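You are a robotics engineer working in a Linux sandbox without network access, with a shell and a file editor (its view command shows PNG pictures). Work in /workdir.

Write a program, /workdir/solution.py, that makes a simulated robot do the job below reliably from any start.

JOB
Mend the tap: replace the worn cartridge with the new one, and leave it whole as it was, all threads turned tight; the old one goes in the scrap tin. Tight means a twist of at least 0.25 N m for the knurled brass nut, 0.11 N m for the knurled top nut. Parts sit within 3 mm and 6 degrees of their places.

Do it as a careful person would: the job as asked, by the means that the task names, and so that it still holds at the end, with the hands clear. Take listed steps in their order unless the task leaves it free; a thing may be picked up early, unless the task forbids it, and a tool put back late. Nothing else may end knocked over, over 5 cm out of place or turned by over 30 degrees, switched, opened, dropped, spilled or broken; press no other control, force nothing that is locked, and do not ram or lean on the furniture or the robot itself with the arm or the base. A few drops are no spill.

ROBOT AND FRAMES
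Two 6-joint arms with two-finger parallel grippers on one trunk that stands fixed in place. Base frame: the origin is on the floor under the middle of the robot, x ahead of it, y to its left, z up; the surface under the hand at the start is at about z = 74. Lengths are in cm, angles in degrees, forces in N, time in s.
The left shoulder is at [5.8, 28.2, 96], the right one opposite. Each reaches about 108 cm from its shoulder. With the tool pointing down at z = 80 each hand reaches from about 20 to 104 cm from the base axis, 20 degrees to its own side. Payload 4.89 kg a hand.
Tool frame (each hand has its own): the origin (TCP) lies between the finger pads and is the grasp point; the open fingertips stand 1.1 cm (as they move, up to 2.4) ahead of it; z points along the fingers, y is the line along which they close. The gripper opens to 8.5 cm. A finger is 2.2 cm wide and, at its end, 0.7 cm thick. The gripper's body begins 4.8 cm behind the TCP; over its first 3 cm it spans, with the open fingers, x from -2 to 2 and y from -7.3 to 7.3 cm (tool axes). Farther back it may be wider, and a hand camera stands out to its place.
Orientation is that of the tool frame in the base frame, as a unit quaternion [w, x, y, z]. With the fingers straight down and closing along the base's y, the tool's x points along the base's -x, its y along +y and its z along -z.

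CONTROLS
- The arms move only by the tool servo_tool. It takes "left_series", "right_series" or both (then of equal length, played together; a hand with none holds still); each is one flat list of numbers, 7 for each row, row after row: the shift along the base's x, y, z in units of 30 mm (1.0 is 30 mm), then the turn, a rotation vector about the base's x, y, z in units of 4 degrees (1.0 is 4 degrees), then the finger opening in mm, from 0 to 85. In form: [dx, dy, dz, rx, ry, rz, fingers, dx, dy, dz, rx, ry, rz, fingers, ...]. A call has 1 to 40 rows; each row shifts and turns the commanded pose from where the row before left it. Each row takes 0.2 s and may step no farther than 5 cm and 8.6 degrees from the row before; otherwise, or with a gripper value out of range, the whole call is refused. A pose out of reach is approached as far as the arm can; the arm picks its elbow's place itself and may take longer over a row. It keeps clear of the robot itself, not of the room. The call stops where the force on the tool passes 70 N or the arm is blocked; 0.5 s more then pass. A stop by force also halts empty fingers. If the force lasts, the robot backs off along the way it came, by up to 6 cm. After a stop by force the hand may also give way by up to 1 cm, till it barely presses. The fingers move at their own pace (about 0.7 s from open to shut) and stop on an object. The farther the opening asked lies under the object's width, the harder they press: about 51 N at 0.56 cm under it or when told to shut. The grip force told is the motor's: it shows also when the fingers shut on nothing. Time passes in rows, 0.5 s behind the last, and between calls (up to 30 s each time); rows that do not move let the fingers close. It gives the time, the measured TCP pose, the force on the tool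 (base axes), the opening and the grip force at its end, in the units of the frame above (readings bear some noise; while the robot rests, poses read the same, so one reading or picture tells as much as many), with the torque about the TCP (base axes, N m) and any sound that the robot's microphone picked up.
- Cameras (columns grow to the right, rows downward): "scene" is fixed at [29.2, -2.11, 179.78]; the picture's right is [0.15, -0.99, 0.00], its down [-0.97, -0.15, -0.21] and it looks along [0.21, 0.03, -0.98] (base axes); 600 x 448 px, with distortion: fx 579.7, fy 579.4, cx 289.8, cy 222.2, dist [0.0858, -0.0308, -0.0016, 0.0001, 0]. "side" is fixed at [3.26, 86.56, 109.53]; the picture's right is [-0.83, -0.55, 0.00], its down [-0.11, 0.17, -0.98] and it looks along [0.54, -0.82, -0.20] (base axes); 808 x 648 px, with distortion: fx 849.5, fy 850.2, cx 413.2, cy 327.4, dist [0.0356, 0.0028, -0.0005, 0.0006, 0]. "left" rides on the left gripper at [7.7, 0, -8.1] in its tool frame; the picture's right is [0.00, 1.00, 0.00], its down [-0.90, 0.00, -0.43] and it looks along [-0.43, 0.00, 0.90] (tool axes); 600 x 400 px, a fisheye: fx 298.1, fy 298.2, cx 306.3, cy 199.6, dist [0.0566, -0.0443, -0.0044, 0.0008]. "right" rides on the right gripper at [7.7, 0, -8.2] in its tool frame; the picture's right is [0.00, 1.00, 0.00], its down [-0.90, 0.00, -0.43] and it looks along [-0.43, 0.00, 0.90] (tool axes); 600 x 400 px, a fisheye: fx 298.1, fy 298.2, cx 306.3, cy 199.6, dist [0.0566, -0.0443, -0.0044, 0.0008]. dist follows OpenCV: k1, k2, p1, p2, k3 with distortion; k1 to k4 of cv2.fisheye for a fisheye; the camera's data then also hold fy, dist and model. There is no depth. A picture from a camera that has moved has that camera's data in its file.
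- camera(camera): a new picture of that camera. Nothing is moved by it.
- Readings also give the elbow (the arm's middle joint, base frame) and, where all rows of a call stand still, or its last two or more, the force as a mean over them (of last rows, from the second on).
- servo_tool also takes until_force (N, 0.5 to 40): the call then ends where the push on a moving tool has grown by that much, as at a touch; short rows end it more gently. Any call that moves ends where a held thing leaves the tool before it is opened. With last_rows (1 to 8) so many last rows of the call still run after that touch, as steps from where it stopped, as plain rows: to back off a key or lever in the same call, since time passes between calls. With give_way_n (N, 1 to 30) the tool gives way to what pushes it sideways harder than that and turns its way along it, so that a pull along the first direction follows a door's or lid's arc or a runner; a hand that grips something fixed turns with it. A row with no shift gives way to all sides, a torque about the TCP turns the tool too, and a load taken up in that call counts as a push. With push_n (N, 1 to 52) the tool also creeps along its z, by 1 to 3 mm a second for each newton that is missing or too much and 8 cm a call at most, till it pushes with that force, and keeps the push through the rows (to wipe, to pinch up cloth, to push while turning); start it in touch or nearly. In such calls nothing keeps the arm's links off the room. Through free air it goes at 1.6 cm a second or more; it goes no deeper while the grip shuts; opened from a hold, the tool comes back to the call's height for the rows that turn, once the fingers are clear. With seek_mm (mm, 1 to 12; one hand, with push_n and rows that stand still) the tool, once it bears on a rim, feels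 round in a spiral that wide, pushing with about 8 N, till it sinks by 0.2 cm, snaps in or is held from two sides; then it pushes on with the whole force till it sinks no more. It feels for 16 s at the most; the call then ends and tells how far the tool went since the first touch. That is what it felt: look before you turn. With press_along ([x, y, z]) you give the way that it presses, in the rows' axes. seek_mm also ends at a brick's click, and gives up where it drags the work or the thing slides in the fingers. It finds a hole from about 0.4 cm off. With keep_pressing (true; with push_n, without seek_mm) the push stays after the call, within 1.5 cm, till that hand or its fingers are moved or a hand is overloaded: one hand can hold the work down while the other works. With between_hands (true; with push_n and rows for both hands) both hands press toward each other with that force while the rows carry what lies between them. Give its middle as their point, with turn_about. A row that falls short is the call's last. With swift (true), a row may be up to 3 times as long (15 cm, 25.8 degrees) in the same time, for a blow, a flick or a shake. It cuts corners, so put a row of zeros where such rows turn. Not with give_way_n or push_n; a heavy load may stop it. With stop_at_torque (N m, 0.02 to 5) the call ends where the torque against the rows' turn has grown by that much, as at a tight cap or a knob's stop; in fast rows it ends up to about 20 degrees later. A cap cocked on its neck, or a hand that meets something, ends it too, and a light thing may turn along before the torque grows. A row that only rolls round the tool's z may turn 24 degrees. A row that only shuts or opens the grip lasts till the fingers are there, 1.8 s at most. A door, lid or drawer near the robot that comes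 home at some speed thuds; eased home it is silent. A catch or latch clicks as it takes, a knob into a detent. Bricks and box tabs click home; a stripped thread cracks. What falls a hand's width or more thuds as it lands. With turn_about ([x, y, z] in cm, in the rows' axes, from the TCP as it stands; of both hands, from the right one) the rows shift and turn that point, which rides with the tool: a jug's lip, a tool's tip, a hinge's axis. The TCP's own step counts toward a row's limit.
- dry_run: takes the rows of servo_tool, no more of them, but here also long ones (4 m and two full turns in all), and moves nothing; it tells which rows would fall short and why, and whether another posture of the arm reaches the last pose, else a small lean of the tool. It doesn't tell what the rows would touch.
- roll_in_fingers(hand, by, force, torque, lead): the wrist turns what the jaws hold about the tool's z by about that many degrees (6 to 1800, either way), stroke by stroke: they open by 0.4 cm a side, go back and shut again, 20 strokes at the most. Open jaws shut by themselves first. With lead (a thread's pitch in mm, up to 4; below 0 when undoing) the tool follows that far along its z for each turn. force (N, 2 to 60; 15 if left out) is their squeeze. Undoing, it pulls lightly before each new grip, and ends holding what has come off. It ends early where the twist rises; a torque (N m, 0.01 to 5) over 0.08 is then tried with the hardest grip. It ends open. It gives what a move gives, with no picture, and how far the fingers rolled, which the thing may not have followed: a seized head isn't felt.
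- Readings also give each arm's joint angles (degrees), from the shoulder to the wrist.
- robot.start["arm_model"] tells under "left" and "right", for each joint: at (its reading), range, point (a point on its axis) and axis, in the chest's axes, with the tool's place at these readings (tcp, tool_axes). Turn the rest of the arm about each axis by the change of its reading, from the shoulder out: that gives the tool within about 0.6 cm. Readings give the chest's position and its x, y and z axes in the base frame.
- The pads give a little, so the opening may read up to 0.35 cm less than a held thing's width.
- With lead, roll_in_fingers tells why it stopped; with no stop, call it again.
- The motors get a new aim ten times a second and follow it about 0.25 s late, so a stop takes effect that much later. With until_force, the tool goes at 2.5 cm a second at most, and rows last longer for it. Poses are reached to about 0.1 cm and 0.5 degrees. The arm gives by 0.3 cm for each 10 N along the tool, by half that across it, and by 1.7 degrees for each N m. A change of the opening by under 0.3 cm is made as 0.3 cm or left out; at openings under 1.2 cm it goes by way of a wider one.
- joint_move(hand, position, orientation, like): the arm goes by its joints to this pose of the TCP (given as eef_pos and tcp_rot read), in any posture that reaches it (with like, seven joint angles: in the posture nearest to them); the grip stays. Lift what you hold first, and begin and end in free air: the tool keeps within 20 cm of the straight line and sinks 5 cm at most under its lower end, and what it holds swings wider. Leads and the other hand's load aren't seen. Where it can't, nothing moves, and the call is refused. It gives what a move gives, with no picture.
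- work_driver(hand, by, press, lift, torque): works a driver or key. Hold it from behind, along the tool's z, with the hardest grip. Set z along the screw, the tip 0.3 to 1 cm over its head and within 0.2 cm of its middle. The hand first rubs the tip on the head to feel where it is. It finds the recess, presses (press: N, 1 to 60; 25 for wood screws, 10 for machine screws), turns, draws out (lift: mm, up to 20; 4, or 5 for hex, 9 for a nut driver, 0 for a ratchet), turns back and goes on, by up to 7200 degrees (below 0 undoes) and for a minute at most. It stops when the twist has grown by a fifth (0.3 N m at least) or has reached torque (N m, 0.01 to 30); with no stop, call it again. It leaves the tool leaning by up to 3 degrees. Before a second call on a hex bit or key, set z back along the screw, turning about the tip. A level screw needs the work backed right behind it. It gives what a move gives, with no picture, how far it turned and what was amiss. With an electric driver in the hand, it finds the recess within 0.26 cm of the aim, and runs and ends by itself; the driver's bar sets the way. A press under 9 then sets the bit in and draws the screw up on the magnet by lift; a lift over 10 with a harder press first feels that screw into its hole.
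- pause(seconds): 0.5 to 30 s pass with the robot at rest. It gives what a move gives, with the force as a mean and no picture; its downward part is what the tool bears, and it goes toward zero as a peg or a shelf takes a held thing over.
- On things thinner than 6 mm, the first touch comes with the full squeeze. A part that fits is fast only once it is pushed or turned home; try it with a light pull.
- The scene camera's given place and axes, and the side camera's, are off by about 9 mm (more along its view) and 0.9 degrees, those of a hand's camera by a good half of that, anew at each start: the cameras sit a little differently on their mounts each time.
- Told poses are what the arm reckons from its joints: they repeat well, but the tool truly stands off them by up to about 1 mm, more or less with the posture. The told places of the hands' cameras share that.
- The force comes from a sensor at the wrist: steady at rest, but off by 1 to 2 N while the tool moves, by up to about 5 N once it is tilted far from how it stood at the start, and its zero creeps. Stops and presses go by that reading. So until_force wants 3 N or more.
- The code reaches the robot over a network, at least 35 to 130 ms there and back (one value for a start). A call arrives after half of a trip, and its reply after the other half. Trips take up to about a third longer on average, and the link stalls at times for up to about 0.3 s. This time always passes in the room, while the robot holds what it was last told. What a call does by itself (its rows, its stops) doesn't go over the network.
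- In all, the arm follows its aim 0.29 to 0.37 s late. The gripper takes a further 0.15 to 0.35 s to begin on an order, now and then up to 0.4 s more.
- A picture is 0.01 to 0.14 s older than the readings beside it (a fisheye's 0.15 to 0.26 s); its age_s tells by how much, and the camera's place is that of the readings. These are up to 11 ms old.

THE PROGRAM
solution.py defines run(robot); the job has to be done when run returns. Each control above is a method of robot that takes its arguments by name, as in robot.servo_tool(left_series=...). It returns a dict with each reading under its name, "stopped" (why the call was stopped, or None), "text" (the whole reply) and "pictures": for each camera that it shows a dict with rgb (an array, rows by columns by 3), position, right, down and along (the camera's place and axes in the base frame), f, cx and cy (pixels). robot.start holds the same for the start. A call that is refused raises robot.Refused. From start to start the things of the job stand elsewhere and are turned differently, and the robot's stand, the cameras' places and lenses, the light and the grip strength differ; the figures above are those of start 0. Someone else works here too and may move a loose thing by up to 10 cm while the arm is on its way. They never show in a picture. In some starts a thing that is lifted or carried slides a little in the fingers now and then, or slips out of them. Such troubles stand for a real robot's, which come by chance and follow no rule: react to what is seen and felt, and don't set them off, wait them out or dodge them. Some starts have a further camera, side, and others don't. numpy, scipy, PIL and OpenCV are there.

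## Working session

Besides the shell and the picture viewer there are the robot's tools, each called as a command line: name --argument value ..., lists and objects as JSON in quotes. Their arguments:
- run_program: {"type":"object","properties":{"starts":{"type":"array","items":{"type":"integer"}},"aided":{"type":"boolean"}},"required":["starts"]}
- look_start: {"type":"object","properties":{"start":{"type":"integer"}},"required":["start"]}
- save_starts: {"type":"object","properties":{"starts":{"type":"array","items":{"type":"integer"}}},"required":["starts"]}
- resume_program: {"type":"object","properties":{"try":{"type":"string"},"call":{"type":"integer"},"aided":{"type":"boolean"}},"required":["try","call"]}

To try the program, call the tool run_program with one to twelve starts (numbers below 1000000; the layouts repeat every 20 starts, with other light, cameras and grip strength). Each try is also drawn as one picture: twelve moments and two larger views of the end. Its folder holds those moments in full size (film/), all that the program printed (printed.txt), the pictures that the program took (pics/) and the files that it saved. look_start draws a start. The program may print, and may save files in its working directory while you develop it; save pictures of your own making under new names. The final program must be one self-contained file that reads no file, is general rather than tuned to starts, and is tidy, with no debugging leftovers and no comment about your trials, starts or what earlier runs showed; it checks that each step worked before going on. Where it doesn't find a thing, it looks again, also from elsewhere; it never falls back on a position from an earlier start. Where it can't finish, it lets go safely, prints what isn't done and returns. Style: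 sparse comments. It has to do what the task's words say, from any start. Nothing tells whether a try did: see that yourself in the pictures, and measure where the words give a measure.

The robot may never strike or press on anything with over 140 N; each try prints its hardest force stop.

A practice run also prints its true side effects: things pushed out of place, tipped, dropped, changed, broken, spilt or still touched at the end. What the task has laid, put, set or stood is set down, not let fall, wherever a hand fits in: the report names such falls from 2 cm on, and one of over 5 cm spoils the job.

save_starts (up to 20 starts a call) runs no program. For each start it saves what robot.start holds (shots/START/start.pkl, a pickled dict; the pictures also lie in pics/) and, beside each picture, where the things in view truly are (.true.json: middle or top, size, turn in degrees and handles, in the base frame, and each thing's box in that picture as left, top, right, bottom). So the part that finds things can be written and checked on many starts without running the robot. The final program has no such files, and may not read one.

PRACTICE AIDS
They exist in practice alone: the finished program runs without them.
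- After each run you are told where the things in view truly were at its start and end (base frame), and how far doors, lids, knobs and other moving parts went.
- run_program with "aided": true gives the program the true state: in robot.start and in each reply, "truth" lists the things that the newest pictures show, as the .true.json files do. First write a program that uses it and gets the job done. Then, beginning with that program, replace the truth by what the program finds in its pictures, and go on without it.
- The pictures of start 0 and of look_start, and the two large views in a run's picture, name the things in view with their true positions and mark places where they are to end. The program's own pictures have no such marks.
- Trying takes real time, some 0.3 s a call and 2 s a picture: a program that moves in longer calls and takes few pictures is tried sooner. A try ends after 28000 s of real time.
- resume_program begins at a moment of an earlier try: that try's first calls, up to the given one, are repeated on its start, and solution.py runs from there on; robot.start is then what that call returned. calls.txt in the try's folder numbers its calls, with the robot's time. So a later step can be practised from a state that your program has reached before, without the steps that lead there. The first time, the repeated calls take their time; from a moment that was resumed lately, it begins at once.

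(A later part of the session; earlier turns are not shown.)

```bash
cd /workdir; sed -n 421,820p src/e_job.py; cat src/z_dev.py
```

```text
        arm.move(raised(pose, HOVER), step=1.5)

    def park(self, in_tin=False):
        """Set down what the hand holds, the way up that it was taken."""
        pose = self.parking(self.grasp, self.grasp.pose[4], self.arm.pose[3], in_tin)
        if pose is None and in_tin:
            return self.park()
        if pose is None:
            raise Setback(f"there is no free place for the {self.grasp.part.name}")
        self.set_down(pose)

    def tip_up(self, part, place, turn, in_tin=False):
        """Move a loose part to a better place, tipping it toward upright on the way; False if there is no room."""
        goals = [0] if place.lean < 45 else [0, 90] if place.lean < 135 else [180] if part is HANDLE else [90, 180]
        for goal in [*goals, None]:
            for grasp, tilt in (self.spare_grasps(part, place) if goal is None else self.odd_grasps(part, place, goal))[:4]:
                pose = self.parking(grasp, tilt, grasp.pose[3] + turn, in_tin)
                if pose is not None:
                    note("rearrange", part.name, goal, grasp.pose, grasp.way, pose)  # DEV
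                    self.pick(grasp)
                    self.set_down(pose)
                    return True
        return False

    def turn_over(self, place):
        """Stand the upturned handle on the tip of its lever and swing the hub down about that tip."""
        for grasp in self.hub_grasps(place):
            yaw, tilt = grasp.pose[3], grasp.pose[4] - np.copysign(90, grasp.pose[4])
            upright = standing((0, 0), 0, place.turn + 180)
            final = Grasp(HANDLE, upright, pinch_pose(HANDLE, upright, yaw, tilt, tilt))
            pose = self.parking(final, tilt, yaw)
            if pose is None:
                continue
            lever = final.place_at(pose).axes[:, 0] * [1, 1, 0]
            swing = [LEVER_TIP * (np.sin(angle) * lever + [0, 0, 1 - np.cos(angle)]) for angle in np.radians(range(8, 73, 8))]
            start = grasp.pose_over(final.place_at(pose).at + LEVER_TIP * lever, *pose[3:])
            if self.sweep([raised(start, 3.5), start, *(shifted(start, -way) for way in swing)], 0.3, opening=grasp.opening) < 0.3:
                continue
            note("flip", grasp.pose, grasp.way, start, pose)  # DEV
            self.pick(grasp, 0.3)
            self.go(raised(start, 3.5))
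            self.snap("carried", HANDLE)  # DEV
            miss = self.lower(start[2], 6.0, below=1.5)
            start = raised(self.arm.pose, -0.15)
            self.arm.move(*(shifted(start, -way) for way in swing), until_force=30)
            note("swung", miss, self.arm.pose - start, self.arm.force, self.arm.gap)  # DEV
            self.snap("swung", HANDLE)  # DEV
            self.release()
            self.bench.put(HANDLE, final.place_at(pose))
            self.arm.move(raised(self.arm.pose, HOVER), step=1.5)
            return True
        return False

    def drag(self, part):
        """Draw a part that the fingers cannot get round toward the open, with the fingertips on top of it."""
        arm, bench = self.arm, self.bench
        cloud, centre = bench.clouds[part], bench.places[part].apply(middle(part))
        body, openness = at_radius(cloud[::3], 0.1), bench.openness(part, arm.base)
        least = min(0.2, bench.clearance(body, PARTS) - 0.15)
        ways = [way for way in at_height(np.concatenate([length * heading(YAWS[1:]) for length in (2.5, 5, 8)]), 0.0)
                if all(bench.clearance(body + [*(share * way), 0], PARTS) >= least for share in np.linspace(0, 1, 9))]
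        ways.sort(key=lambda way: -openness[bench.cells(centre + way)])
        tops = [point for point in cloud if point[2] > cloud[norm((cloud - point)[:, :2]) < 1.2, 2].max() - 0.1]
        tops.sort(key=lambda point: norm((point - centre)[:2]))
        poses = [np.array([*(top + [0, 0, finger_drop(tilt)] - fingertips(0) * attitude(yaw, tilt)[:, 2]), yaw, tilt])
                 for tilt in (0, -20, 20, -40, 40, -60, 60) for top in tops[::len(tops) // 12 + 1] for yaw in YAWS]
        options = dict(opening=0.0, ignore=(part,))
        poses = [pose for pose in poses if self.sweep([pose, raised(pose, 1), backed(pose, 6)], 0.3, **options) > 0.3]
        for way, pose in product(ways, poses):
            if self.sweep([shifted(backed(pose, 6), way), shifted(pose, way), pose], 0.3, **options) > 0.3:
                note("drag", part.name, pose, way)  # DEV
                arm.opening = 0.0
                self.go(backed(pose, 6), trim=True)
                self.close_in(raised(pose, 1))
                self.lower(pose[2], below=0.8, step=0.15)
                arm.move(raised(arm.pose, -0.15), rest=1)
                arm.move(shifted(arm.pose, way), step=0.4, until_force=15)
                bench.put(part, bench.places[part].nudged(at_height(arm.pose - pose, 0.0)))
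                arm.move(backed(arm.pose, 6), step=1.0)
                return True
        return False

    def rearrange(self, part, turn=0.0, in_tin=False):
        """Move a loose part, in as many steps as it takes, into the tin or to where it stands upright and free."""
        bench = self.bench
        for moves in range(8):
            place = self.inspect(part, bench.places[part], (SEEN + GLIMPSED) / 2)
            if place is None:
                bench.remove(part)
                raise Setback(f"the {part.name} is not where it was")
            bench.put(part, place)
            if moves and (bench.in_tin(bench.clouds[part]) if in_tin else self.plain_grasp(part, place)):
                return
            if not (in_tin and self.tip_up(part, place, turn, in_tin)
                    or part is HANDLE and place.lean > 135 and self.turn_over(place)
                    or self.tip_up(part, place, turn)
                    or self.drag(part)):
                break
        raise Setback(f"the hand cannot get at the {part.name}")

    def take(self, part, yaws=YAWS):
        """Pick up a standing part from straight above, after a last look; False if there is no room for that."""
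        known = self.bench.places[part]
        grasp = self.plain_grasp(part, known, yaws)
        if grasp is None:
            return False
        self.arm.opening = grasp.opening
        self.go(raised(grasp.pose, HOVER))
        place, score = follow(part, [self.arm.look()], known, 1.6)
        note("see", part.name, place.at, place.turn, score)  # DEV
        if score < SEEN:
            self.bench.remove(part)
            raise Setback(f"the {part.name} is not where it was")
        self.bench.put(part, place)
        if norm(place.at - known.at) > 0.6:
            raise Setback(f"the {part.name} has shifted")
        self.pick(Grasp(part, place, grip_pose(part, place, grasp.pose[3] + wrap(place.turn - known.turn))))
        return True


class Job(Worker):
    """The steps of the repair."""

    # ---- threads ----

    def twist(self, count=1):
        readings = [self.arm.read("wrist_torque")[2]]
        for _ in range(count - 1):
            self.arm.send([self.arm.row()])
            readings.append(self.arm.read("wrist_torque")[2])
        return float(np.mean(readings))

    def new_stroke(self, z, yaw):
        """Let go of a nut, turn the hand back and grip again; returns the torque sensor's zero."""
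        arm, grasp = self.arm, self.grasp
        self.release(1.0)
        arm.move(arm.at(yaw=yaw), arm.at(z=z, yaw=yaw))
        arm.trim()
        zero = self.twist()
        self.grip(grasp)
        return zero

    def comes_free(self):
        arm = self.arm
        start, before = arm.pose.copy(), arm.read("eef_pos")[2]
        arm.move(arm.at(z=before + 0.4), rest=1)
        if arm.read("eef_pos")[2] > before + 0.25:
            return True
        arm.move(start)
        return False

    def unscrew(self, part, low, high):
        arm, base = self.arm, self.arm.pose[2]
        for turned in np.arange(high - low, 2200, high - low):
            if arm.move(arm.at(yaw=high)):
                break
            self.check_grip()
            if turned >= 700 and self.comes_free():
                return
            self.new_stroke(base + part.pitch * min(turned / 360, 3), low)
        raise Setback(f"the {part.name} does not come off")

    def tighten(self, part, low, high):
        """Run a nut down its thread, the last part in short steps, till the wrist feels that it is tight."""
        arm, base = self.arm, self.arm.pose[2]
        zeros, turned, twist, slow = [self.twist(2)], 0.0, 0.0, False
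        arm.move(arm.at(z=base - 0.12))
        while turned < 1500:
            before = arm.pose[3]
            if slow or turned > 1030:
                arm.move(arm.at(yaw=before - (3 if twist > 0.3 * part.twist else 6)), rest=1)
            else:
                goal = arm.at(yaw=max(low, before - (1040 - turned)))
                slow = bool(arm.move(goal, turn_step=16, rest=1, stop_at_torque=max(0.8 * part.twist, 0.2)))
            turned += before - arm.pose[3]
            twist = self.twist() - np.median(zeros[-5:])
            note("twist", part.name, turned, twist, arm.force, float(arm.read("grip_force")), slow)  # DEV
            if twist > part.twist and self.twist(3) - np.median(zeros[-5:]) > 0.9 * part.twist:
                return
            if slow and abs(twist) < 0.2 * part.twist:
                slow = False
            if arm.pose[3] < low + 3:
                zeros.append(self.new_stroke(base - part.pitch * min(turned / 360, 3), high))
        raise Setback(f"the {part.name} does not tighten")

    # ---- taking apart ----

    def pull_off(self, part):
        arm, bench = self.arm, self.bench
        place = bench.places[part]
        arm.opening = part.width + 1.8
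        screwed = part.pitch and norm(place.at[:2] - bench.tap[:2]) < 0.4
        if screwed:
            yaw, high = self.stroke_range(arm.opening)
        else:
            yaw = self.tap_yaw(arm.opening, 15, wrap(place.turn + 180) + HANDLE_GRIPS if part is HANDLE else YAWS)
        grasp = Grasp(part, place, grip_pose(part, place, yaw))
        hover = raised(grasp.pose, max(bench.table + TAP_HOVER - grasp.pose[2], 3.0) + (part in CARTRIDGES))
        self.go(hover, trim=True)
        self.close_in(grasp.pose)
        self.grip(grasp)
        if screwed:
            self.unscrew(part, yaw, high)
        self.snap("gripped", part)  # DEV
        arm.move(arm.at(z=arm.pose[2] + 1.8), step=0.3)
        note("pulled", part.name, arm.force, arm.gap)  # DEV
        self.check_grip()
        bench.remove(part)
        arm.move(arm.at(z=hover[2]), step=1.2)
        self.check_grip()

    def take_off(self, part):
        if self.bench.on_tap(part):
            self.pull_off(part)
            self.park()

    def scrap(self, part):
        bench = self.bench
        for _ in range(4):
            if "tin" not in bench.places:
                raise Setback("the scrap tin is not to be seen")
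            if bench.on_tap(part):
                self.pull_off(part)
                self.park(in_tin=True)
            elif bench.in_tin(bench.clouds[part]):
                return
            else:
                self.rearrange(part, in_tin=True)
            self.refresh(part)
        raise Setback("the worn cartridge is not in the scrap tin")

    # ---- putting together ----

    def read_lug(self):
        """Look straight down on the new cartridge, and note which way its lug points; False if that fails."""
        arm, bench = self.arm, self.bench
        arm.opening = 4.2
        centre = bench.places[NEW].at[:2]
        poses = [np.array([*(centre + 7.4 * heading(yaw)), bench.table + height, yaw, 0])
                 for height in (12.5, 15, 18.5) for yaw in sorted(YAWS[::2], key=lambda yaw: abs(yaw - 30))]
        for pose in [pose for pose in poses if self.margin(pose) > 1.3][:3]:
            self.go(pose)
            shot = arm.look()
            place, score = follow(NEW, [shot], bench.places[NEW], 1.0)
            found = find_lug(shot, place.at, bench.table + SHOULDER)
            note("lug", place.at, score, found)  # DEV
            if found:
                bench.put(NEW, standing(found[0], bench.table, found[1]))
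                return True
        return False

    def fetch(self, part):
        """Take a part so that it can go on the tap the way round that it belongs."""
        bench = self.bench
        self.take_off(part)
        at_tap = np.array([yaw for yaw in YAWS if self.tap_room(part.width + 1.8, yaw) > 1.0])
        for _ in range(5):
            known = part is not NEW or (self.plain_grasp(NEW, bench.places[NEW]) and self.read_lug())
            turn = wrap(180 - bench.places[part].turn)
            if known and not part.pitch and self.take(part, wrap(at_tap - turn)):
                return
            if part is not NEW and self.take(part):
                return
            self.rearrange(part, turn * (part is NEW))
        raise Setback(f"the {part.name} cannot be taken the right way round")

    def slide(self):
        """How far the held part has slid down in the fingers."""
        grasp, pose = self.grasp, self.arm.measured()
        shots, place = [self.arm.look()], grasp.place_at(pose)
        rough, _ = scan(grasp.part, shots, place, at_height(np.zeros((23, 2)), np.linspace(-1.8, 0.4, 23)))
        drop = place.at[2] - refine(grasp.part, shots, rough, FREE[[2]])[0].at[2]
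        note("slide", grasp.part.name, drop, refine(grasp.part, shots, rough, FREE[[2]])[1])  # DEV
        return drop if drop > 0.25 else 0.0

    def ease_on(self, z):
        """Lower the held part to a height, trying round about where it catches on an edge."""
        arm, aim = self.arm, self.arm.pose.copy()
        slack = 0.32 + 1.3 * self.slide()
        tries = [(0, 0, 0)] + [(*(radius * heading(angle)), turn) for radius, first in ((0.12, 0), (0.22, 30))
                               for angle, turn in zip(first + np.array([0, 180, 60, 240, 120, 300]), (0, 0, 3, -3, -3, 3))]
        for dx, dy, turn in tries:
            if dx or dy:
                arm.move(raised(arm.pose, 0.5))
                arm.move([aim[0] + dx, aim[1] + dy, arm.pose[2], aim[3] + turn, 0], rest=1)
                arm.trim()
            miss = self.lower(z, 6.0, above=0.5 + slack, below=0.4)
            note("ease", self.grasp.part.name, dx, dy, turn, miss)  # DEV
            self.check_grip()
            if miss < slack:
                arm.pose[:2] = aim[:2]
                return
        arm.move(arm.at(z=aim[2]), step=1.2)
        raise Setback(f"the {self.grasp.part.name} does not go on")

    def press_home(self, part, face, opening):
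        """Push a part down with the fingertips on one of its faces; returns how far it still stands proud."""
        arm, z = self.arm, self.bench.table + part.seat + face + fingertips(opening)
        self.release(1.0)
        arm.move(arm.at(z=z + 3.5))
        arm.fingers(opening)
        arm.trim()
        for force in (32, 48):
            self.lower(z, above=2.5, below=0.3)
            arm.push(force)
            note("pushed", part.name, arm.pose[2] - z, arm.force)  # DEV
            arm.move(raised(arm.pose, 1.2))
            arm.trim()
            proud = self.feel(part.seat + face, opening)
            note("proud", part.name, proud)  # DEV
            if proud < 0.15:
                break
        return proud

    def put_on(self, part):
        arm, bench = self.arm, self.bench
        self.fetch(part)
        yaw = wrap(arm.pose[3] + 180 - self.grasp.place_at(arm.pose).turn)
        if part.pitch:
            low, yaw = self.stroke_range(self.grasp.opening)
        elif part in (DOME, RING) and self.tap_room(self.grasp.opening, yaw) < 0.9:
            yaw = self.tap_yaw(self.grasp.opening, arm.pose[3])
        self.go(raised(self.over_tap(yaw), part is NEW), trim=True)
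        home = bench.table + part.seat + part.hold
        self.ease_on(home + (3.2 if part is NEW else 3 * part.pitch))
        bench.put(part, bench.seat(part))
        if part is NEW:
            self.lower(home, 15, below=0.2)
            proud = self.press_home(part, NECK_TOP, 1.6)
        elif part is DOME:
            proud = self.press_home(part, part.height, 2.9)
        elif part.pitch:
            if arm.pose[2] > home + 3 * part.pitch + 0.2:
                self.new_stroke(home + 3 * part.pitch, yaw)
            self.tighten(part, low, yaw)
            self.release()
            arm.move(raised(arm.pose, 3))
            opening = 0.0 if part is TOP_NUT else 2.9
            arm.fingers(opening)
            proud = self.feel(part.seat + part.height, opening)
        else:
            proud = 0.0
            self.release()
        note("fitted", part.name, proud)  # DEV
        arm.move(arm.at(z=bench.table + TAP_HOVER))
        self.snap("after", part)  # DEV
        if proud > 0.25:
            bench.put(part, bench.seat(part).nudged((0, 0, proud)))
            raise Setback(f"the {part.name} does not sit home")

    # ---- the whole job ----

    def recover(self):
        """Set down what is still held, and get the hand clear."""
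        arm, grasp = self.arm, self.grasp
        if grasp and (abs(arm.gap - grasp.width) > 0.35 or grasp.part in self.bench.places):
            self.release(1.0)
        if self.grasp:
            self.park()
        if self.bench:
            self.back_off()

    def attempt(self, step, *parts):
        for again in range(7):
            try:
                if again:
                    self.recover()
                if parts:
                    self.refresh(*parts)
                return step(*parts)
            except Setback as setback:
                print(f"trying again: {setback}")
                note("SETBACK", setback)  # DEV
        raise Failed("too many setbacks")

    def steps(self):
        return ([("look the bench over", self.survey)]
                + [(f"take off the {part.name}", self.take_off, part) for part in STACK]
                + [("put the worn cartridge in the scrap tin", self.scrap, WORN)]
                + [(f"fit the {part.name}", self.put_on, part) for part in (NEW, *reversed(STACK))]
                + [("check the scrap tin", self.scrap, WORN)])


def run(robot):
    job = Job(robot)
    steps = job.steps()
    try:
        while steps:
            note("STEP", steps[0][0])  # DEV
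            job.attempt(*steps[0][1:])
            steps.pop(0)
        print("The tap is mended.")
    except (Failed, robot.Refused) as trouble:
        note("FAILED", trouble)  # DEV
        print(f"Stopped: {trouble}. Not done: {'; '.join(step[0] for step in steps)}.")
        with suppress(Setback, robot.Refused):
            job.recover()


# ---------------- development hooks ----------------
import pickle, sys, traceback, time as _time
np.set_printoptions(suppress=True, precision=2, linewidth=250)
_log = None; _S = dict(n=0, truth={}, clock=0, tag='')
def note(*a):
    global _log
    if _log is None: _log = open('log.txt', 'w')
    print('[%6.1f]' % _S['clock'], *[('%.2f' % x if isinstance(x, float) else x) for x in a], file=_log, flush=True)
def _look(self):
    r = self.robot.camera(camera=self.side); P = dict(r['pictures'][self.side])
    f = sys._getframe(1); who = f.f_code.co_name
    part = f.f_locals.get('part') or f.f_back.f_locals.get('part'); tag = '%03d_%s%s' % (_S['n'], _S['tag'] or who, '_' + part.name.split()[0] if isinstance(part, Part) else ''); _S['n'] += 1; _S['tag'] = ''
    rgb = P.pop('rgb'); P.update(png=cv2.imencode('.png', rgb)[1], truth=r.get('truth'), pose=self.measured(), mount=self.mount, gap=self.gap, side=self.side, clock=_S['clock'])
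    pickle.dump(P, open(tag + '.pk', 'wb'))
    ch = []
    for t in r.get('truth') or []:
        if 'centre' in t and 'yaw' in t and not any(w in t['name'] for w in ('mailer', 'lamp')):
            v = (*t['centre'], t['yaw'], t.get('tilt'))
            if _S['truth'].get(t['name']) != v: _S['truth'][t['name']] = v; ch.append('%s%s' % (t['name'].replace('knurled ', '').replace('chrome ', ''), v))
    note('  pic', tag, self.measured(), *ch)
    return Shot(r['pictures'][self.side], self.mount)
Arm.look = _look
_send = Arm.send
def _send2(self, rows, **o):
    try: return _send(self, rows, **o)
    finally:
        _S['clock'] = self.reply.get('clock', 0); st = self.reply.get('stopped'); h = [l for l in self.reply.get('text', '').split('\n') if 'heard' in l]
        if (st and 'as much as was asked' not in st) or h: note('  !!', (st or '')[:110], h, self.measured(), self.gap, self.force)
Arm.send = _send2
def _snap(self, what, part):
    _S['tag'] = what; return self.arm.look()
Worker.snap = _snap
STRESS = 0.0; STRESS_MAX = 4; STRESS_SEED = 1; STRESS_PARTS = None
_init = Worker.__init__
def _init2(self, robot):
    _init(self, robot); _S['job'] = self; _S['rng'] = np.random.default_rng([STRESS_SEED, int(robot.start['pictures']['scene']['rgb'].sum())]); _S['drops'] = 0
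Worker.__init__ = _init2
def _send3(self, rows, **o):
    job = _S['job']; g = job.grasp
    if STRESS and g and not o and g.part not in job.bench.places and _S['drops'] < STRESS_MAX and len(rows) > 3 and (not STRESS_PARTS or g.part in STRESS_PARTS):
        hits = np.flatnonzero(_S['rng'].random(len(rows) - 2) < STRESS)
        if len(hits):
            k = hits[0]; _S['drops'] += 1; rows = [list(r) for r in rows[:k + 3]]
            for r in rows[k:]: r[6] = 10 * (g.width + 0.5)
            _send2(self, rows); self.pose = self.measured(); note('INJECT', g.part.name, self.pose - [*job.bench.tap, 0, 0])
            raise Setback('it slipped out of the fingers')
    return _send2(self, rows, **o)
Arm.send = _send3
```

```bash
cd /workdir; cat lg.py pk.py; python lg.py 024_111 'SETBACK' 8 25 200 | head -120
```

```text
#!/usr/bin/env python3
# lg.py run_start pattern before after
import sys,re
def short(l):
    l=re.sub(r'\s+',' ',l.strip()); l=l.replace('[ ','[').replace(' ]',']').replace('.0,',',').replace('; the commanded pose is now the measured one','').replace('red pressure ','').replace(' cartridge','').replace('np.float64','').replace('array','')
    return l[:int(sys.argv[5]) if len(sys.argv)>5 else 200]
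a,b=sys.argv[1].split('_'); L=[l for l in open(f'/workdir/runs/{a}_start{b}/log.txt')]
B,A=int(sys.argv[3]),int(sys.argv[4]); keep=set()
for i,l in enumerate(L):
    if re.search(sys.argv[2],l): keep|=set(range(max(0,i-B),min(len(L),i+A+1)))
print('==',sys.argv[1])
for i in sorted(keep): print(short(L[i]))
#!/usr/bin/env python3
# pk.py cols scale [crop=l,t,r,b] run/NNN ...   -> v/m.png
import sys, glob, pickle, cv2, numpy as np
def path(s):
    r, n = s.split('/'); a, b = r.split('_'); g = sorted(glob.glob(f'/workdir/runs/{a}_start{b}/{n}*.pk' if n[0].isdigit() else f'/workdir/runs/{a}_start{b}/*{n}*.pk')); return g
def load(p):
    if not p.endswith('.pk'): p = path(p)[0]
    P = pickle.load(open(p, 'rb')); P['rgb'] = cv2.imdecode(P['png'], 1); P['file'] = p; return P
def mont(ims, cols, out='/workdir/v/m.png'):
    h = max(i.shape[0] for i in ims); w = max(i.shape[1] for i in ims)
    M = np.zeros((-(-len(ims) // cols) * h, cols * w, 3), np.uint8)
    for k, i in enumerate(ims): M[k // cols * h:k // cols * h + i.shape[0], k % cols * w:k % cols * w + i.shape[1]] = i
    cv2.imwrite(out, M[..., ::-1])
def label(im, t):
    im = np.ascontiguousarray(im); cv2.putText(im, t, (3, 12), 0, 0.42, (0, 0, 0), 3); cv2.putText(im, t, (3, 12), 0, 0.42, (255, 255, 0), 1); return im
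if __name__ == '__main__':
    cols, sc = int(sys.argv[1]), float(sys.argv[2]); crop = None; ims = []
    for a in sys.argv[3:]:
        if a.startswith('crop='): crop = list(map(int, a[5:].split(','))); continue
        for p in path(a):
            im = load(p)['rgb']
            if crop: im = im[crop[1]:crop[3], crop[0]:crop[2]]
            ims.append(label(cv2.resize(im, None, fx=sc, fy=sc, interpolation=cv2.INTER_CUBIC if sc > 1 else cv2.INTER_AREA), p.split('start')[1][:-3]))
    mont(ims, cols)
== 024_111
[811.2] pic 086_overview [73.37 -11.57 109.99 0.08 11.02]
[811.2] find_leaflet [87.49 33.74] -10.75 0.56
[811.2] find_wall [112.49 16.49] 0.00 0.47
[811.2] find_tin [76.99 -14.51] 0.00 0.95
[811.2] still worn 0.41
[811.2] still top nut 0.54
[815.9] pic 087_take_top [77. -5.06 83.15 60.1 0.2]
[815.9] see top nut [76.99 -5.01 74.02] -90.00 0.62
[823.8] SETBACK the top nut is not in the fingers as it should be
[832.2] pic 088_overview [69.51 18.66 111.99 0.1 4.93]
[834.8] pic 089_overview [69.51 0.66 111.98 0.1 4.93]
[837.1] pic 090_overview [73.3 -11.57 109.9 -0.34 10.78]
[837.1] find_leaflet [87.74 33.99] -10.75 0.56
[837.1] find_wall [112.49 16.49] 0.00 0.48
[837.1] find_tin [76.99 -14.51] 0.00 0.96
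[837.1] still worn 0.41
[837.1] suspect top nut [77.74 -4.76] 0.47 [78.36 -5.9 74.73] 91.46 0.34
[837.1] suspect top nut [118.99 46.74] 0.19 [117.99 48.2 75.4] 91.61 0.31
[837.1] suspect top nut [121.24 41.99] 0.18 [118.9 40.94 75.03] 82.92 0.23
[837.1] suspect top nut [123.99 37.24] 0.18 [120.56 38. 78.36] 87.71 0.29
[837.1] suspect top nut [115.49 44.99] 0.17 [113.43 42.44 76.25] 92.32 0.28
[837.1] suspect top nut [121.24 23.99] 0.17 [120.11 23.44 74.27] 93.85 0.22
[844.7] pic 091_close_looks_top [78.38 -6.65 84.53 -89.84 -0.]
[848.5] pic 092_close_looks_top [75.24 -6.64 83.98 0. 20.04]
[852.3] pic 093_close_looks_top [78.39 -6.65 84.53 89.84 -0.08]
[854.3] pic 094_close_looks_top [78.38 -6.66 84.53 134.82 -0.09]
[854.3] inspect top nut [78.44 -6.65 74.02] (([78.47, -7.9 , 75.01]), ([-0.05, -0.98, -0.2]), (-94.81395548246934)) 0.33
[854.3] inspect top nut [117.64 48.87 74.02] None 0
[862.6] pic 095_close_looks_top [76.97 -4.99 84.53 -89.92 -0.]
[867.2] pic 096_close_looks_top [73.85 -4.92 84.01 -0.28 19.81]
[870.2] pic 097_close_looks_top [75.33 -7.48 84. 60.06 19.71]
[873.6] pic 098_close_looks_top [76.81 -4.82 84.51 134.97 -0.17]
[873.6] inspect top nut [76.99 -5.01 74.02] (([74.87, -2.84, 75.19]), ([0.98, -0.16, -0.07]), (27.050689525242944)) 0.15
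[881.4] pic 099_close_looks_top [81.23 5.85 97.91 -59.93 19.86]
[937.0] pic 111_close_looks_top [76.62 -6.84 84.56 90. -0.24]
[939.0] pic 112_close_looks_top [76.62 -6.84 84.57 134.82 -0.34]
[939.0] inspect top nut [76.75 -7.15 74.02] (([77.45, -7.93, 75.13]), ([-0.03, -0.99, -0.16]), (-129.83484436949274)) 0.30
[947.0] pic 113_close_looks_top [76.91 -4.8 84.55 -90. -0.32]
[951.7] pic 114_close_looks_top [73.78 -4.79 84.04 -0.34 19.92]
[954.7] pic 115_close_looks_top [75.23 -7.42 84.01 60.06 19.71]
[958.1] pic 116_close_looks_top [76.8 -4.73 84.56 134.97 -0.15]
[958.1] inspect top nut [76.99 -5.01 74.02] (([75.52, -5.24, 75.27]), ([0.01, 0.01, -1.]), (161.5159538117817)) 0.13
[958.1] SETBACK the top nut is not to be seen
[964.8] pic 117_overview [69.34 19.02 112.04 0.11 4.81]
[967.3] pic 118_overview [69.36 1.01 112.03 0.11 4.81]
[969.8] pic 119_overview [73.12 -11.22 110.01 0.22 10.67]
[969.8] find_leaflet [87.74 33.99] -10.50 0.54
[969.8] find_wall [112.49 16.49] 0.00 0.47
[969.8] find_tin [76.99 -14.51] 0.00 0.95
[969.8] still worn 0.40
[969.8] suspect top nut [77.74 -4.76] 0.48 [78.28 -7.56 74.84] 80.89 0.32
[969.8] suspect top nut [123.99 18.74] 0.39 [127.57 19.53 76.31] 96.58 0.36
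[969.8] suspect top nut [123.99 37.49] 0.35 [124.76 36.66 75.63] 90.44 0.26
[969.8] suspect top nut [120.74 17.24] 0.26 [121.71 17.78 75.24] 90.03 0.22
[969.8] suspect top nut [118.74 46.74] 0.24 [116.62 47.96 74.82] 91.56 0.35
[969.8] suspect top nut [110.24 2.99] 0.24 [112.97 3.75 74.64] 91.04 0.27
[969.8] inspect top nut [127.29 20.22 74.02] None 0
[969.8] inspect top nut [116.29 48.64 74.02] None 0
[977.0] pic 120_close_looks_top [76.74 -4.59 84.66 -90.16 -0.32]
[981.5] pic 121_close_looks_top [73.66 -4.6 84.09 0. 19.81]
[984.5] pic 122_close_looks_top [75.17 -7.24 84.04 59.65 19.71]
[987.9] pic 123_close_looks_top [76.7 -4.54 84.62 134.97 -0.45]
[987.9] inspect top nut [76.99 -5.01 74.02] (([74.69, -3.53, 75.35]), ([0.93, 0.35, -0.14]), (44.5894450931654)) 0.15
[996.0] pic 124_close_looks_top [82.79 3.57 98.45 -90.16 -0.08]
[999.9] pic 125_close_looks_top [79.64 3.54 97.93 -0.04 19.92]
[1002.8] pic 126_close_looks_top [81.09 0.99 97.92 59.64 19.65]
[1006.5] pic 127_close_looks_top [82.65 3.63 98.43 134.87 -0.21]
[1006.5] perched top nut (([81.1 , 0.46, 87.62]), (10.39147447634828), (-173.51404923624813)) 0.18
[1051.2] pic 136_close_looks_top [76.34 7.48 87.82 90.16 19.54]
[1054.5] pic 137_close_looks_top [73.14 15.06 87.87 135.21 -20.05]
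[1054.5] inspect top nut [76.73 11.13 74.02] (([78.05, 12.58, 75.3]), ([0.98, -0.21, -0.]), (77.51643656769167)) 0.17
[1063.9] pic 138_close_looks_top [76.62 -4.2 84.69 -90. -0.49]
[1068.5] pic 139_close_looks_top [73.52 -4.18 84.19 -0.07 19.34]
[1071.5] pic 140_close_looks_top [74.99 -6.85 84.17 60.06 19.46]
[1074.9] pic 141_close_looks_top [76.53 -4.16 84.67 135.08 -0.15]
[1074.9] inspect top nut [76.99 -5.01 74.02] (([78. , -5.28, 75.5]), ([-0.95, 0.17, -0.27]), (176.5413886164196)) 0.14
[1074.9] SETBACK the top nut is not to be seen
[1081.5] pic 142_overview [69.15 19.61 112.15 0.23 4.36]
[1084.1] pic 143_overview [69.09 1.61 112.13 0.23 4.36]
[1086.5] pic 144_overview [72.86 -10.61 110.17 0.12 10.78]
[1086.5] find_leaflet [87.74 33.99] -10.50 0.53
[1086.5] find_wall [112.49 16.49] 0.00 0.47
[1086.5] find_tin [76.99 -14.51] 0.00 0.95
[1086.5] still worn 0.40
[1086.5] suspect top nut [123.74 37.74] 0.55 [125.8 40.92 76.12] 90.23 0.25
[1086.5] suspect top nut [123.99 19.49] 0.51 [128.39 20.66 75.46] 90.47 0.36
[1086.5] suspect top nut [114.49 47.99] 0.51 [114.44 47.67 75.83] 91.28 0.39
[1086.5] suspect top nut [77.74 -4.76] 0.48 [75.16 -2.99 75.44] 73.05 0.32
[1086.5] suspect top nut [107.99 23.49] 0.45 [105.51 21.81 76.39] 93.99 0.34
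[1086.5] suspect top nut [120.49 34.49] 0.43 [118.38 32.07 76.17] 101.78 0.27
[1086.5] inspect top nut [114.04 48.3 74.02] None 0
[1086.5] inspect top nut [128.08 21.34 74.02] None 0
[1093.8] pic 145_close_looks_top [76.56 -4.01 84.74 -89.84 -0.32]
[1098.4] pic 146_close_looks_top [73.35 -3.97 84.17 0.15 19.58]
[1101.4] pic 147_close_looks_top [74.92 -6.67 84.19 59.92 19.61]
[1104.8] pic 148_close_looks_top [76.44 -4.01 84.7 134.97 -0.39]
[1104.8] inspect top nut [76.99 -5.01 74.02] (([74.86, -3.63, 75.17]), ([1. , -0. , -0.04]), (-37.93977843023599)) 0.15
[1113.0] pic 149_close_looks_top [82.51 4.18 98.59 -90.16 -0.41]
[1116.8] pic 150_close_looks_top [79.39 4.12 98.02 -0.04 19.81]
[1119.8] pic 151_close_looks_top [80.9 1.56 97.98 60.12 19.59]
[1123.4] pic 152_close_looks_top [82.41 4.2 98.59 134.82 -0.24]
[1123.4] perched top nut (([83.09, 4.48, 87.91]), (7.2481487512859974), (178.7078628229384)) 0.16
[1152.6] pic 158_close_looks_top [76.49 -5.74 84.72 135.23 -0.43]
[1152.6] inspect top nut [77.02 -7.13 74.02] (([77.77, -7.94, 74.92]), ([-0.02, -0.98, -0.19]), (-58.95374707393496)) 0.31
[1152.6] inspect top nut [92.02 13.39 74.02] None 0
[1160.8] pic 159_close_looks_top [76.49 -3.74 84.71 -89.84 -0.41]
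[1165.4] pic 160_close_looks_top [73.37 -3.74 84.19 0.06 19.7]
[1168.4] pic 161_close_looks_top [74.87 -6.35 84.17 60. 19.84]
[1171.8] pic 162_close_looks_top [76.35 -3.72 84.71 135.08 -0.6]
[1171.8] inspect top nut [76.99 -5.01 74.02] (([74.71, -3.31, 75.35]), ([0.94, 0.33, 0.04]), (149.00992200872543)) 0.15
[1171.8] SETBACK the top nut is not to be seen
[1178.4] pic 163_overview [68.93 20.09 112.2 0. 4.36]
[1181.0] pic 164_overview [68.92 2.08 112.15 0. 4.36]
[1183.4] pic 165_overview [72.75 -10.21 110.16 0.12 10.67]
[1183.4] find_leaflet [87.49 33.74] -10.75 0.54
[1183.4] find_wall [112.49 16.49] 0.00 0.45
[1183.4] find_tin [76.99 -14.51] 0.00 0.95
[1183.4] still worn 0.40
[1183.4] suspect top nut [123.74 37.99] 0.60 [121.56 36.88 75.1] 80.05 0.28
```

```bash
cd /workdir; python pk.py 3 1 024_111/088 024_111/089 024_111/090 024_111/091 024_111/099 024_111/100; python lg.py 024_111 'pic (099|10[0-9])' 0 3 160 | head -40; ls runs/024_start111 | grep -v pk; tail -30 runs/024_start111/printed.txt
```

```text
== 024_111
[881.4] pic 099_close_looks_top [81.23 5.85 97.91 -59.93 19.86]
[884.4] pic 100_close_looks_top [79.74 3.13 97.88 0.09 19.81]
[887.3] pic 101_close_looks_top [81.24 0.5 97.89 59.76 19.7]
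[890.9] pic 102_close_looks_top [82.78 3.2 98.45 134.87 -0.11]
[890.9] perched top nut (([82.37, 3.48, 87.12]), (5.267106363434274), (-173.93097281779634)) 0.15
[898.6] pic 103_overview_top [68.46 0.31 110.1 74.83 48.45]
[902.2] pic 104_overview_top [62.84 -18.43 110.03 0.1 6.42]
[902.2] suspect top nut [77.74 -4.76] 0.35 [77.21 -7.72 75.84] 102.35 0.31
[902.2] suspect top nut [93.99 10.99] 0.33 [92.93 9.15 75.3] 100.67 0.23
[902.2] suspect top nut [75.99 9.74] 0.25 [76.08 12.03 74.44] 74.53 0.27
[909.9] pic 105_close_looks_top [80.67 -5.49 87.7 -89.93 19.95]
[914.3] pic 106_close_looks_top [78.04 -11.48 83.97 29.85 19.85]
[917.9] pic 107_close_looks_top [80.73 -6.83 84. 89.97 -20.2]
[920.5] pic 108_close_looks_top [78.58 -7.81 84.02 135.12 -20.5]
[920.5] inspect top nut [81.01 -10.29 74.37] (([78.85, -7.92, 75.32]), ([-0.01, -0.99, -0.13]), (-15.492899076755487)) 0.34
[928.8] pic 109_close_looks_top [76.51 -3.74 84.02 -90.04 19.63]
[933.2] pic 110_close_looks_top [73.43 -6.8 84.01 -0.04 19.58]
[937.0] pic 111_close_looks_top [76.62 -6.84 84.56 90. -0.24]
[939.0] pic 112_close_looks_top [76.62 -6.84 84.57 134.82 -0.34]
calls.txt
film
film.png
log.txt
pics
printed.txt
solution.py
trying again: the top nut is not in the fingers as it should be
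trying again: the top nut is not to be seen
trying again: the top nut is not to be seen
trying again: the top nut is not to be seen
trying again: the top nut is not to be seen
trying again: the top nut is not to be seen
trying again: the top nut is not to be seen
Stopped: too many setbacks. Not done: fit the top nut; check the scrap tin.
```

View /workdir/v/m.png

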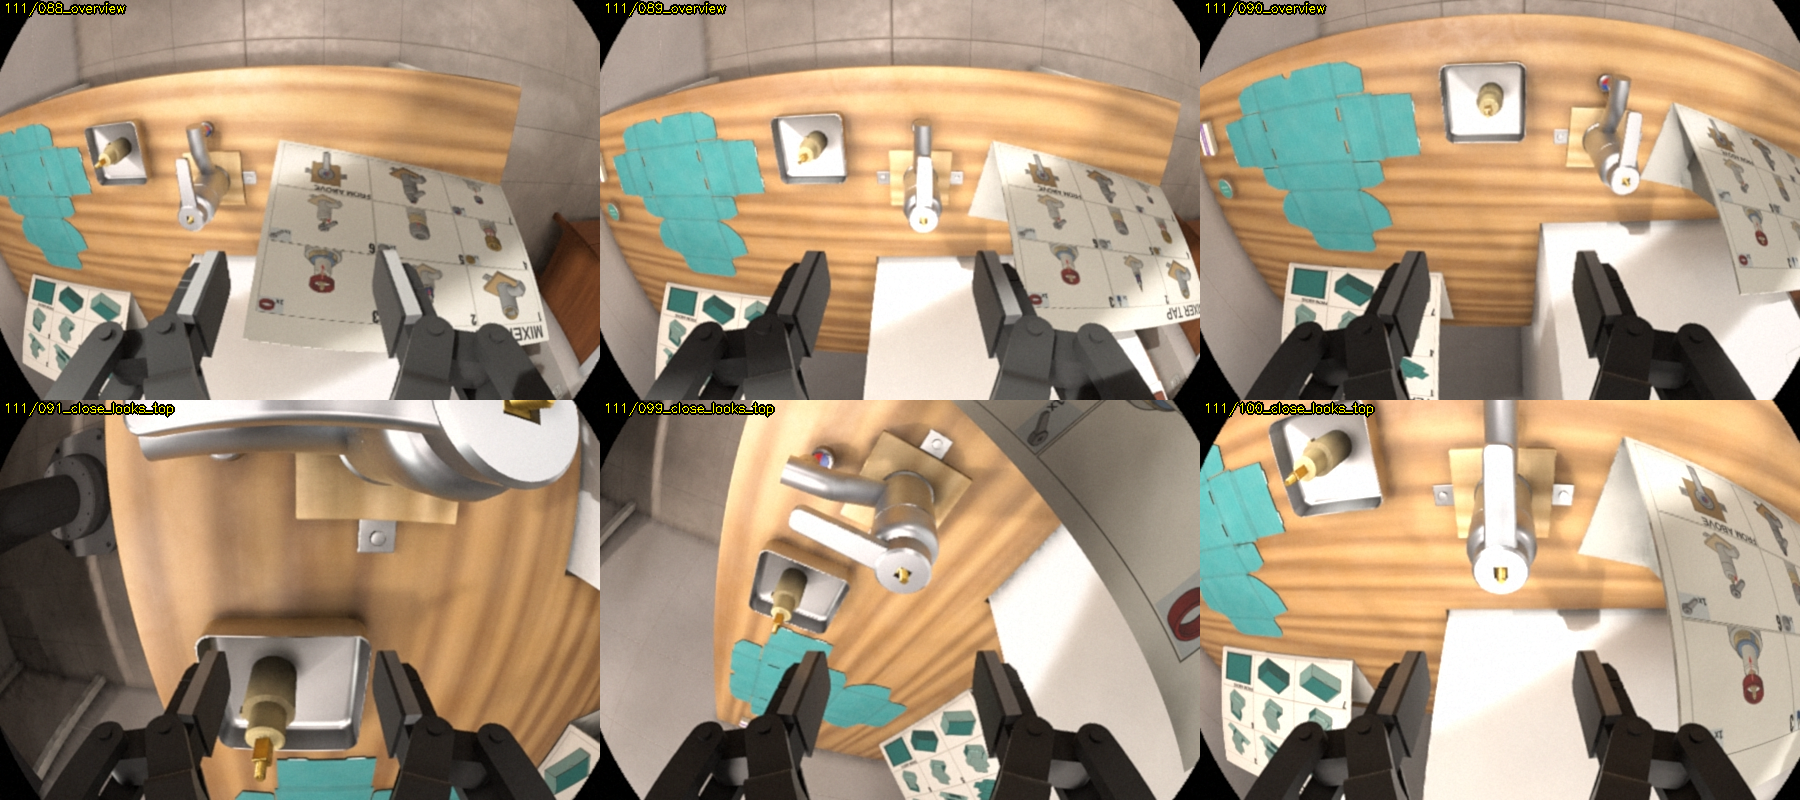

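```bash
cd /workdir; python lg.py 024_117 'SETBACK' 8 22 150 | head -48; python lg.py 024_116 'SETBACK' 8 6 170 | head -60
```

```text
== 024_117
[448.5] still brass nut 0.61
[448.5] still pressure ring 0.42
[453.5] pic 051_read_lug_new [67.1 -0.2 86.55 30.02 -0.14]
[453.5] lug [60.67 -3.89 74.] 0.60 (([60.68, -3.89]), (137.58636620706102))
[456.0] pic 052_take_new [60.62 -3.97 87.64 32.63 -0.11]
[456.0] see new [60.68 -3.86 74.] 137.59 0.45
[464.0] pic 053_gripped_new [60.72 -3.86 81.14 32.63 -0.03]
[466.2] !! stopped in row 6 (right hand): the held thing left the tool [] [60.7 -3.87 87.63 32.63 0.] 1.76 [-1.4 0.1 0.]
[466.2] SETBACK it slipped out of the fingers
[471.4] pic 054_overview [58.61 18.66 111.96 -0. 4.93]
[474.1] pic 055_overview [58.67 0.71 112.03 -0. 4.93]
[476.7] pic 056_overview [64.66 -13.3 109.99 -0. 4.93]
[476.7] find_leaflet [74.78 31.71] -8.50 0.54
[476.7] find_wall [103.03 16.46] 0.00 0.43
[476.7] find_tin [67.03 -14.79] 0.00 0.81
[476.7] still worn 0.40
[476.7] still top nut 0.46
[476.7] still handle 0.52
[476.7] still dome 0.62
[476.7] still brass nut 0.60
[476.7] still pressure ring 0.42
[476.7] suspect new [62.28 -7.54] 1.00 [61.06 -4.17 75.84] 64.29 0.45
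[476.7] suspect new [61.03 -4.04] 0.86 [60.76 -3.73 76.94] 75.59 0.41
[476.7] suspect new [63.03 -11.04] 0.56 [61.43 -5.11 75.59] 91.07 0.28
[476.7] suspect new [64.53 -4.79] 0.26 [61.16 -4.3 75.48] 61.46 0.48
[476.7] suspect new [60.78 -0.54] 0.19 [60.9 0.63 74.97] 85.56 0.24
[476.7] suspect new [58.78 -6.79] 0.12 [62.07 -7.97 77.04] 112.70 0.30
[486.8] pic 057_close_looks_new [61.76 -4.05 83.98 -90.01 20.12]
[490.6] pic 058_close_looks_new [58.67 -7.2 84.02 0. 20.04]
[493.6] pic 059_close_looks_new [60.17 -9.74 83.94 60.18 20.01]
[497.9] pic 060_close_looks_new [64.7 -8.02 83.97 165.06 19.86]
[652.0] pic 089_close_looks_new [60.31 -7.15 84.14 89.41 19.71]
[655.6] pic 090_close_looks_new [63.31 -4.86 84.1 164.67 19.79]
[655.6] inspect new [60.68 -3.86 74.] (([60.33, -2.44, 75.77]), ([0.37, -0.93, -0.01]), (-151.89918944971427)) 0.19
[665.3] pic 091_close_looks_new [60.81 -2.32 84.09 -90.25 19.79]
[669.2] pic 092_close_looks_new [57.66 -5.41 84.13 -0.25 19.81]
[673.0] pic 093_close_looks_new [60.75 -8.55 84.15 89.51 19.96]
[676.7] pic 094_close_looks_new [63.8 -6.2 84.11 164.67 19.91]
[676.7] inspect new [61.23 -5.24 74.] (([60.87, -4.31, 75.75]), ([0.55, -0.83, 0.06]), (-168.7088064349806)) 0.21
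[676.7] SETBACK the new is not to be seen
[683.8] pic 095_overview [58.1 18.56 112.29 -0.34 4.81]
[686.5] pic 096_overview [58.1 0.52 112.24 -0.34 4.93]
[689.2] pic 097_overview [64.12 -13.43 110.31 -0.34 4.81]
[689.2] find_leaflet [74.78 31.71] -8.50 0.50
[689.2] find_wall [103.03 16.46] 0.00 0.46
[689.2] find_tin [67.03 -14.79] 0.00 0.81
[689.2] still worn 0.40
== 024_116
[497.5] pic 062_close_looks_new [67.46 8.32 83.94 89.76 19.87]
[501.6] pic 063_close_looks_new [67.49 11.35 84.48 165.05 -0.03]
[501.6] inspect new [67.5 11.48 73.99] (([67.76, 11.3 , 74.06]), ([-0.01, -0. , 1.]), (4.6204197418467485)) 0.45
[511.5] pic 064_read_lug_new [71.38 4.81 86.53 -60.1 -0.2]
[511.5] lug [67.69 11.3 73.99] 0.59 (([67.69, 11.29]), (14.049102537866332))
[515.9] pic 065_take_new [67.66 11.17 87.64 13.9 -0.24]
[515.9] see new [67.68 11.31 73.99] 14.05 0.48
[525.2] pic 066_gripped_new [67.67 11.38 81.05 14.25 -0.03]
[527.2] SETBACK the hand has no room where it should go
[529.1] pic 067_carried_new [67.45 11.5 84.52 30.02 -0.17]
[532.9] set down new [67.5 11.48 81.09 30. 0.] -0.05
[539.0] pic 068_overview [62.98 18.6 111.98 0.22 6.42]
[541.5] pic 069_overview [63.53 1.15 112. 0.21 5.16]
[543.9] pic 070_overview [69.55 -12.9 109.97 0.22 5.04]
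[543.9] find_leaflet [82. 33.48] -14.50 0.68
[543.9] still dome 0.62
[543.9] still brass nut 0.62
[543.9] still pressure ring 0.46
[550.1] pic 071_read_lug_new [67.52 18.93 86.48 90.16 0.24]
[550.1] lug [67.56 11.51 73.99] 0.65 (([67.56, 11.51]), (29.38357283350487))
[554.0] pic 072_take_new [67.64 11.58 87.61 29.43 0.22]
[554.0] see new [67.54 11.52 73.99] 29.38 0.49
[562.3] pic 073_gripped_new [67.52 11.55 81.1 29.43 0.22]
[564.3] SETBACK the hand has no room where it should go
[567.6] pic 074_carried_new [64.49 7.02 84.56 -29.55 -0.11]
[571.4] set down new [64.5 6.98 81.09 -30. 0.] 0.01
[577.6] pic 075_overview [63.1 18.62 111.99 0.22 6.42]
[580.2] pic 076_overview [63.52 1.09 112.03 0.34 4.93]
[582.7] pic 077_overview [69.54 -12.97 110.01 0.35 4.82]
[582.7] find_leaflet [82. 33.48] -14.75 0.68Exception ignored on flushing sys.stdout:
BrokenPipeError: [Errno 32] Broken pipe
```

```bash
cd /workdir; python pk.py 3 1 024_117/053 024_117/055 024_117/057 024_117/058 024_117/059 024_117/060; python lg.py 024_117 'pic 060' 0 1 170;  python lg.py 024_116 'STEP fit the new' 0 200 170 | grep -v 'still\|find_\|overview\|close_looks' | head -40
```

```text
== 024_117
[497.9] pic 060_close_looks_new [64.7 -8.02 83.97 165.06 19.86]
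[497.9] inspect new [61.76 -7.14 74.] (([60.67, -4.45, 75.92]), ([0.8 , -0.6 , -0.02]), (-115.88876635717034)) 0.19
== 024_116
[417.9] STEP fit the new
[431.9] pic 051_read_lug_new [76.14 1.88 86.47 -29.8 0.19]
[431.9] lug [69.69 5.57 73.99] 0.55 None
[434.2] pic 052_read_lug_new [73.4 -0.85 86.51 -60. 0.18]
[434.2] lug [69.72 5.58 73.99] 0.56 None
[440.6] pic 053_read_lug_new [65.99 11.93 86.52 120. 0.26]
[440.6] lug [69.68 5.6 73.99] 0.54 None
[456.5] inspect new [69.69 5.63 73.99] (([69.75, 5.55, 74.01]), ([-0.01, 0.01, 1.]), (2.600163474390907)) 0.46
[456.5] rearrange new 0 [69.73 6. 81.22 -90. 15.] [([-0. , 1.68, 6.28])] [67.15 11.68 81.22 -30. 15.]
[476.8] pic 058_gripped_new [69.71 5.96 81.22 -90.14 14.63]
[482.3] pic 059_carried_new [67.07 11.59 84.76 -30.17 14.86]
[485.9] set down new [67.15 11.68 81.22 -30. 15.] 0.25
[501.6] inspect new [67.5 11.48 73.99] (([67.76, 11.3 , 74.06]), ([-0.01, -0. , 1.]), (4.6204197418467485)) 0.45
[511.5] pic 064_read_lug_new [71.38 4.81 86.53 -60.1 -0.2]
[511.5] lug [67.69 11.3 73.99] 0.59 (([67.69, 11.29]), (14.049102537866332))
[515.9] pic 065_take_new [67.66 11.17 87.64 13.9 -0.24]
[515.9] see new [67.68 11.31 73.99] 14.05 0.48
[525.2] pic 066_gripped_new [67.67 11.38 81.05 14.25 -0.03]
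[527.2] SETBACK the hand has no room where it should go
[529.1] pic 067_carried_new [67.45 11.5 84.52 30.02 -0.17]
[532.9] set down new [67.5 11.48 81.09 30. 0.] -0.05
[550.1] pic 071_read_lug_new [67.52 18.93 86.48 90.16 0.24]
[550.1] lug [67.56 11.51 73.99] 0.65 (([67.56, 11.51]), (29.38357283350487))
[554.0] pic 072_take_new [67.64 11.58 87.61 29.43 0.22]
[554.0] see new [67.54 11.52 73.99] 29.38 0.49
[562.3] pic 073_gripped_new [67.52 11.55 81.1 29.43 0.22]
[564.3] SETBACK the hand has no room where it should go
[567.6] pic 074_carried_new [64.49 7.02 84.56 -29.55 -0.11]
[571.4] set down new [64.5 6.98 81.09 -30. 0.] 0.01
[587.6] pic 078_read_lug_new [71.85 6.98 86.46 0.34 0.23]
[587.6] lug [64.52 7.01 73.99] 0.62 (([64.51, 7.01]), (-30.166012704008608))
[591.5] pic 079_take_new [64.48 7.01 87.54 89.84 -0.16]
[591.5] see new [64.48 7.03 73.99] -30.17 0.47
[599.7] pic 080_gripped_new [64.47 6.98 81.1 89.84 0.24]
[610.2] pic 081_slide [77.98 2.93 93.17 -60.41 -0.21]
[610.2] slide new -0.14 0.28
[614.5] ease new 0 0 0 -0.26
[631.2] pushed new -0.01 [-2.15 -0.34 23.83]
[637.5] proud new 0.04
```

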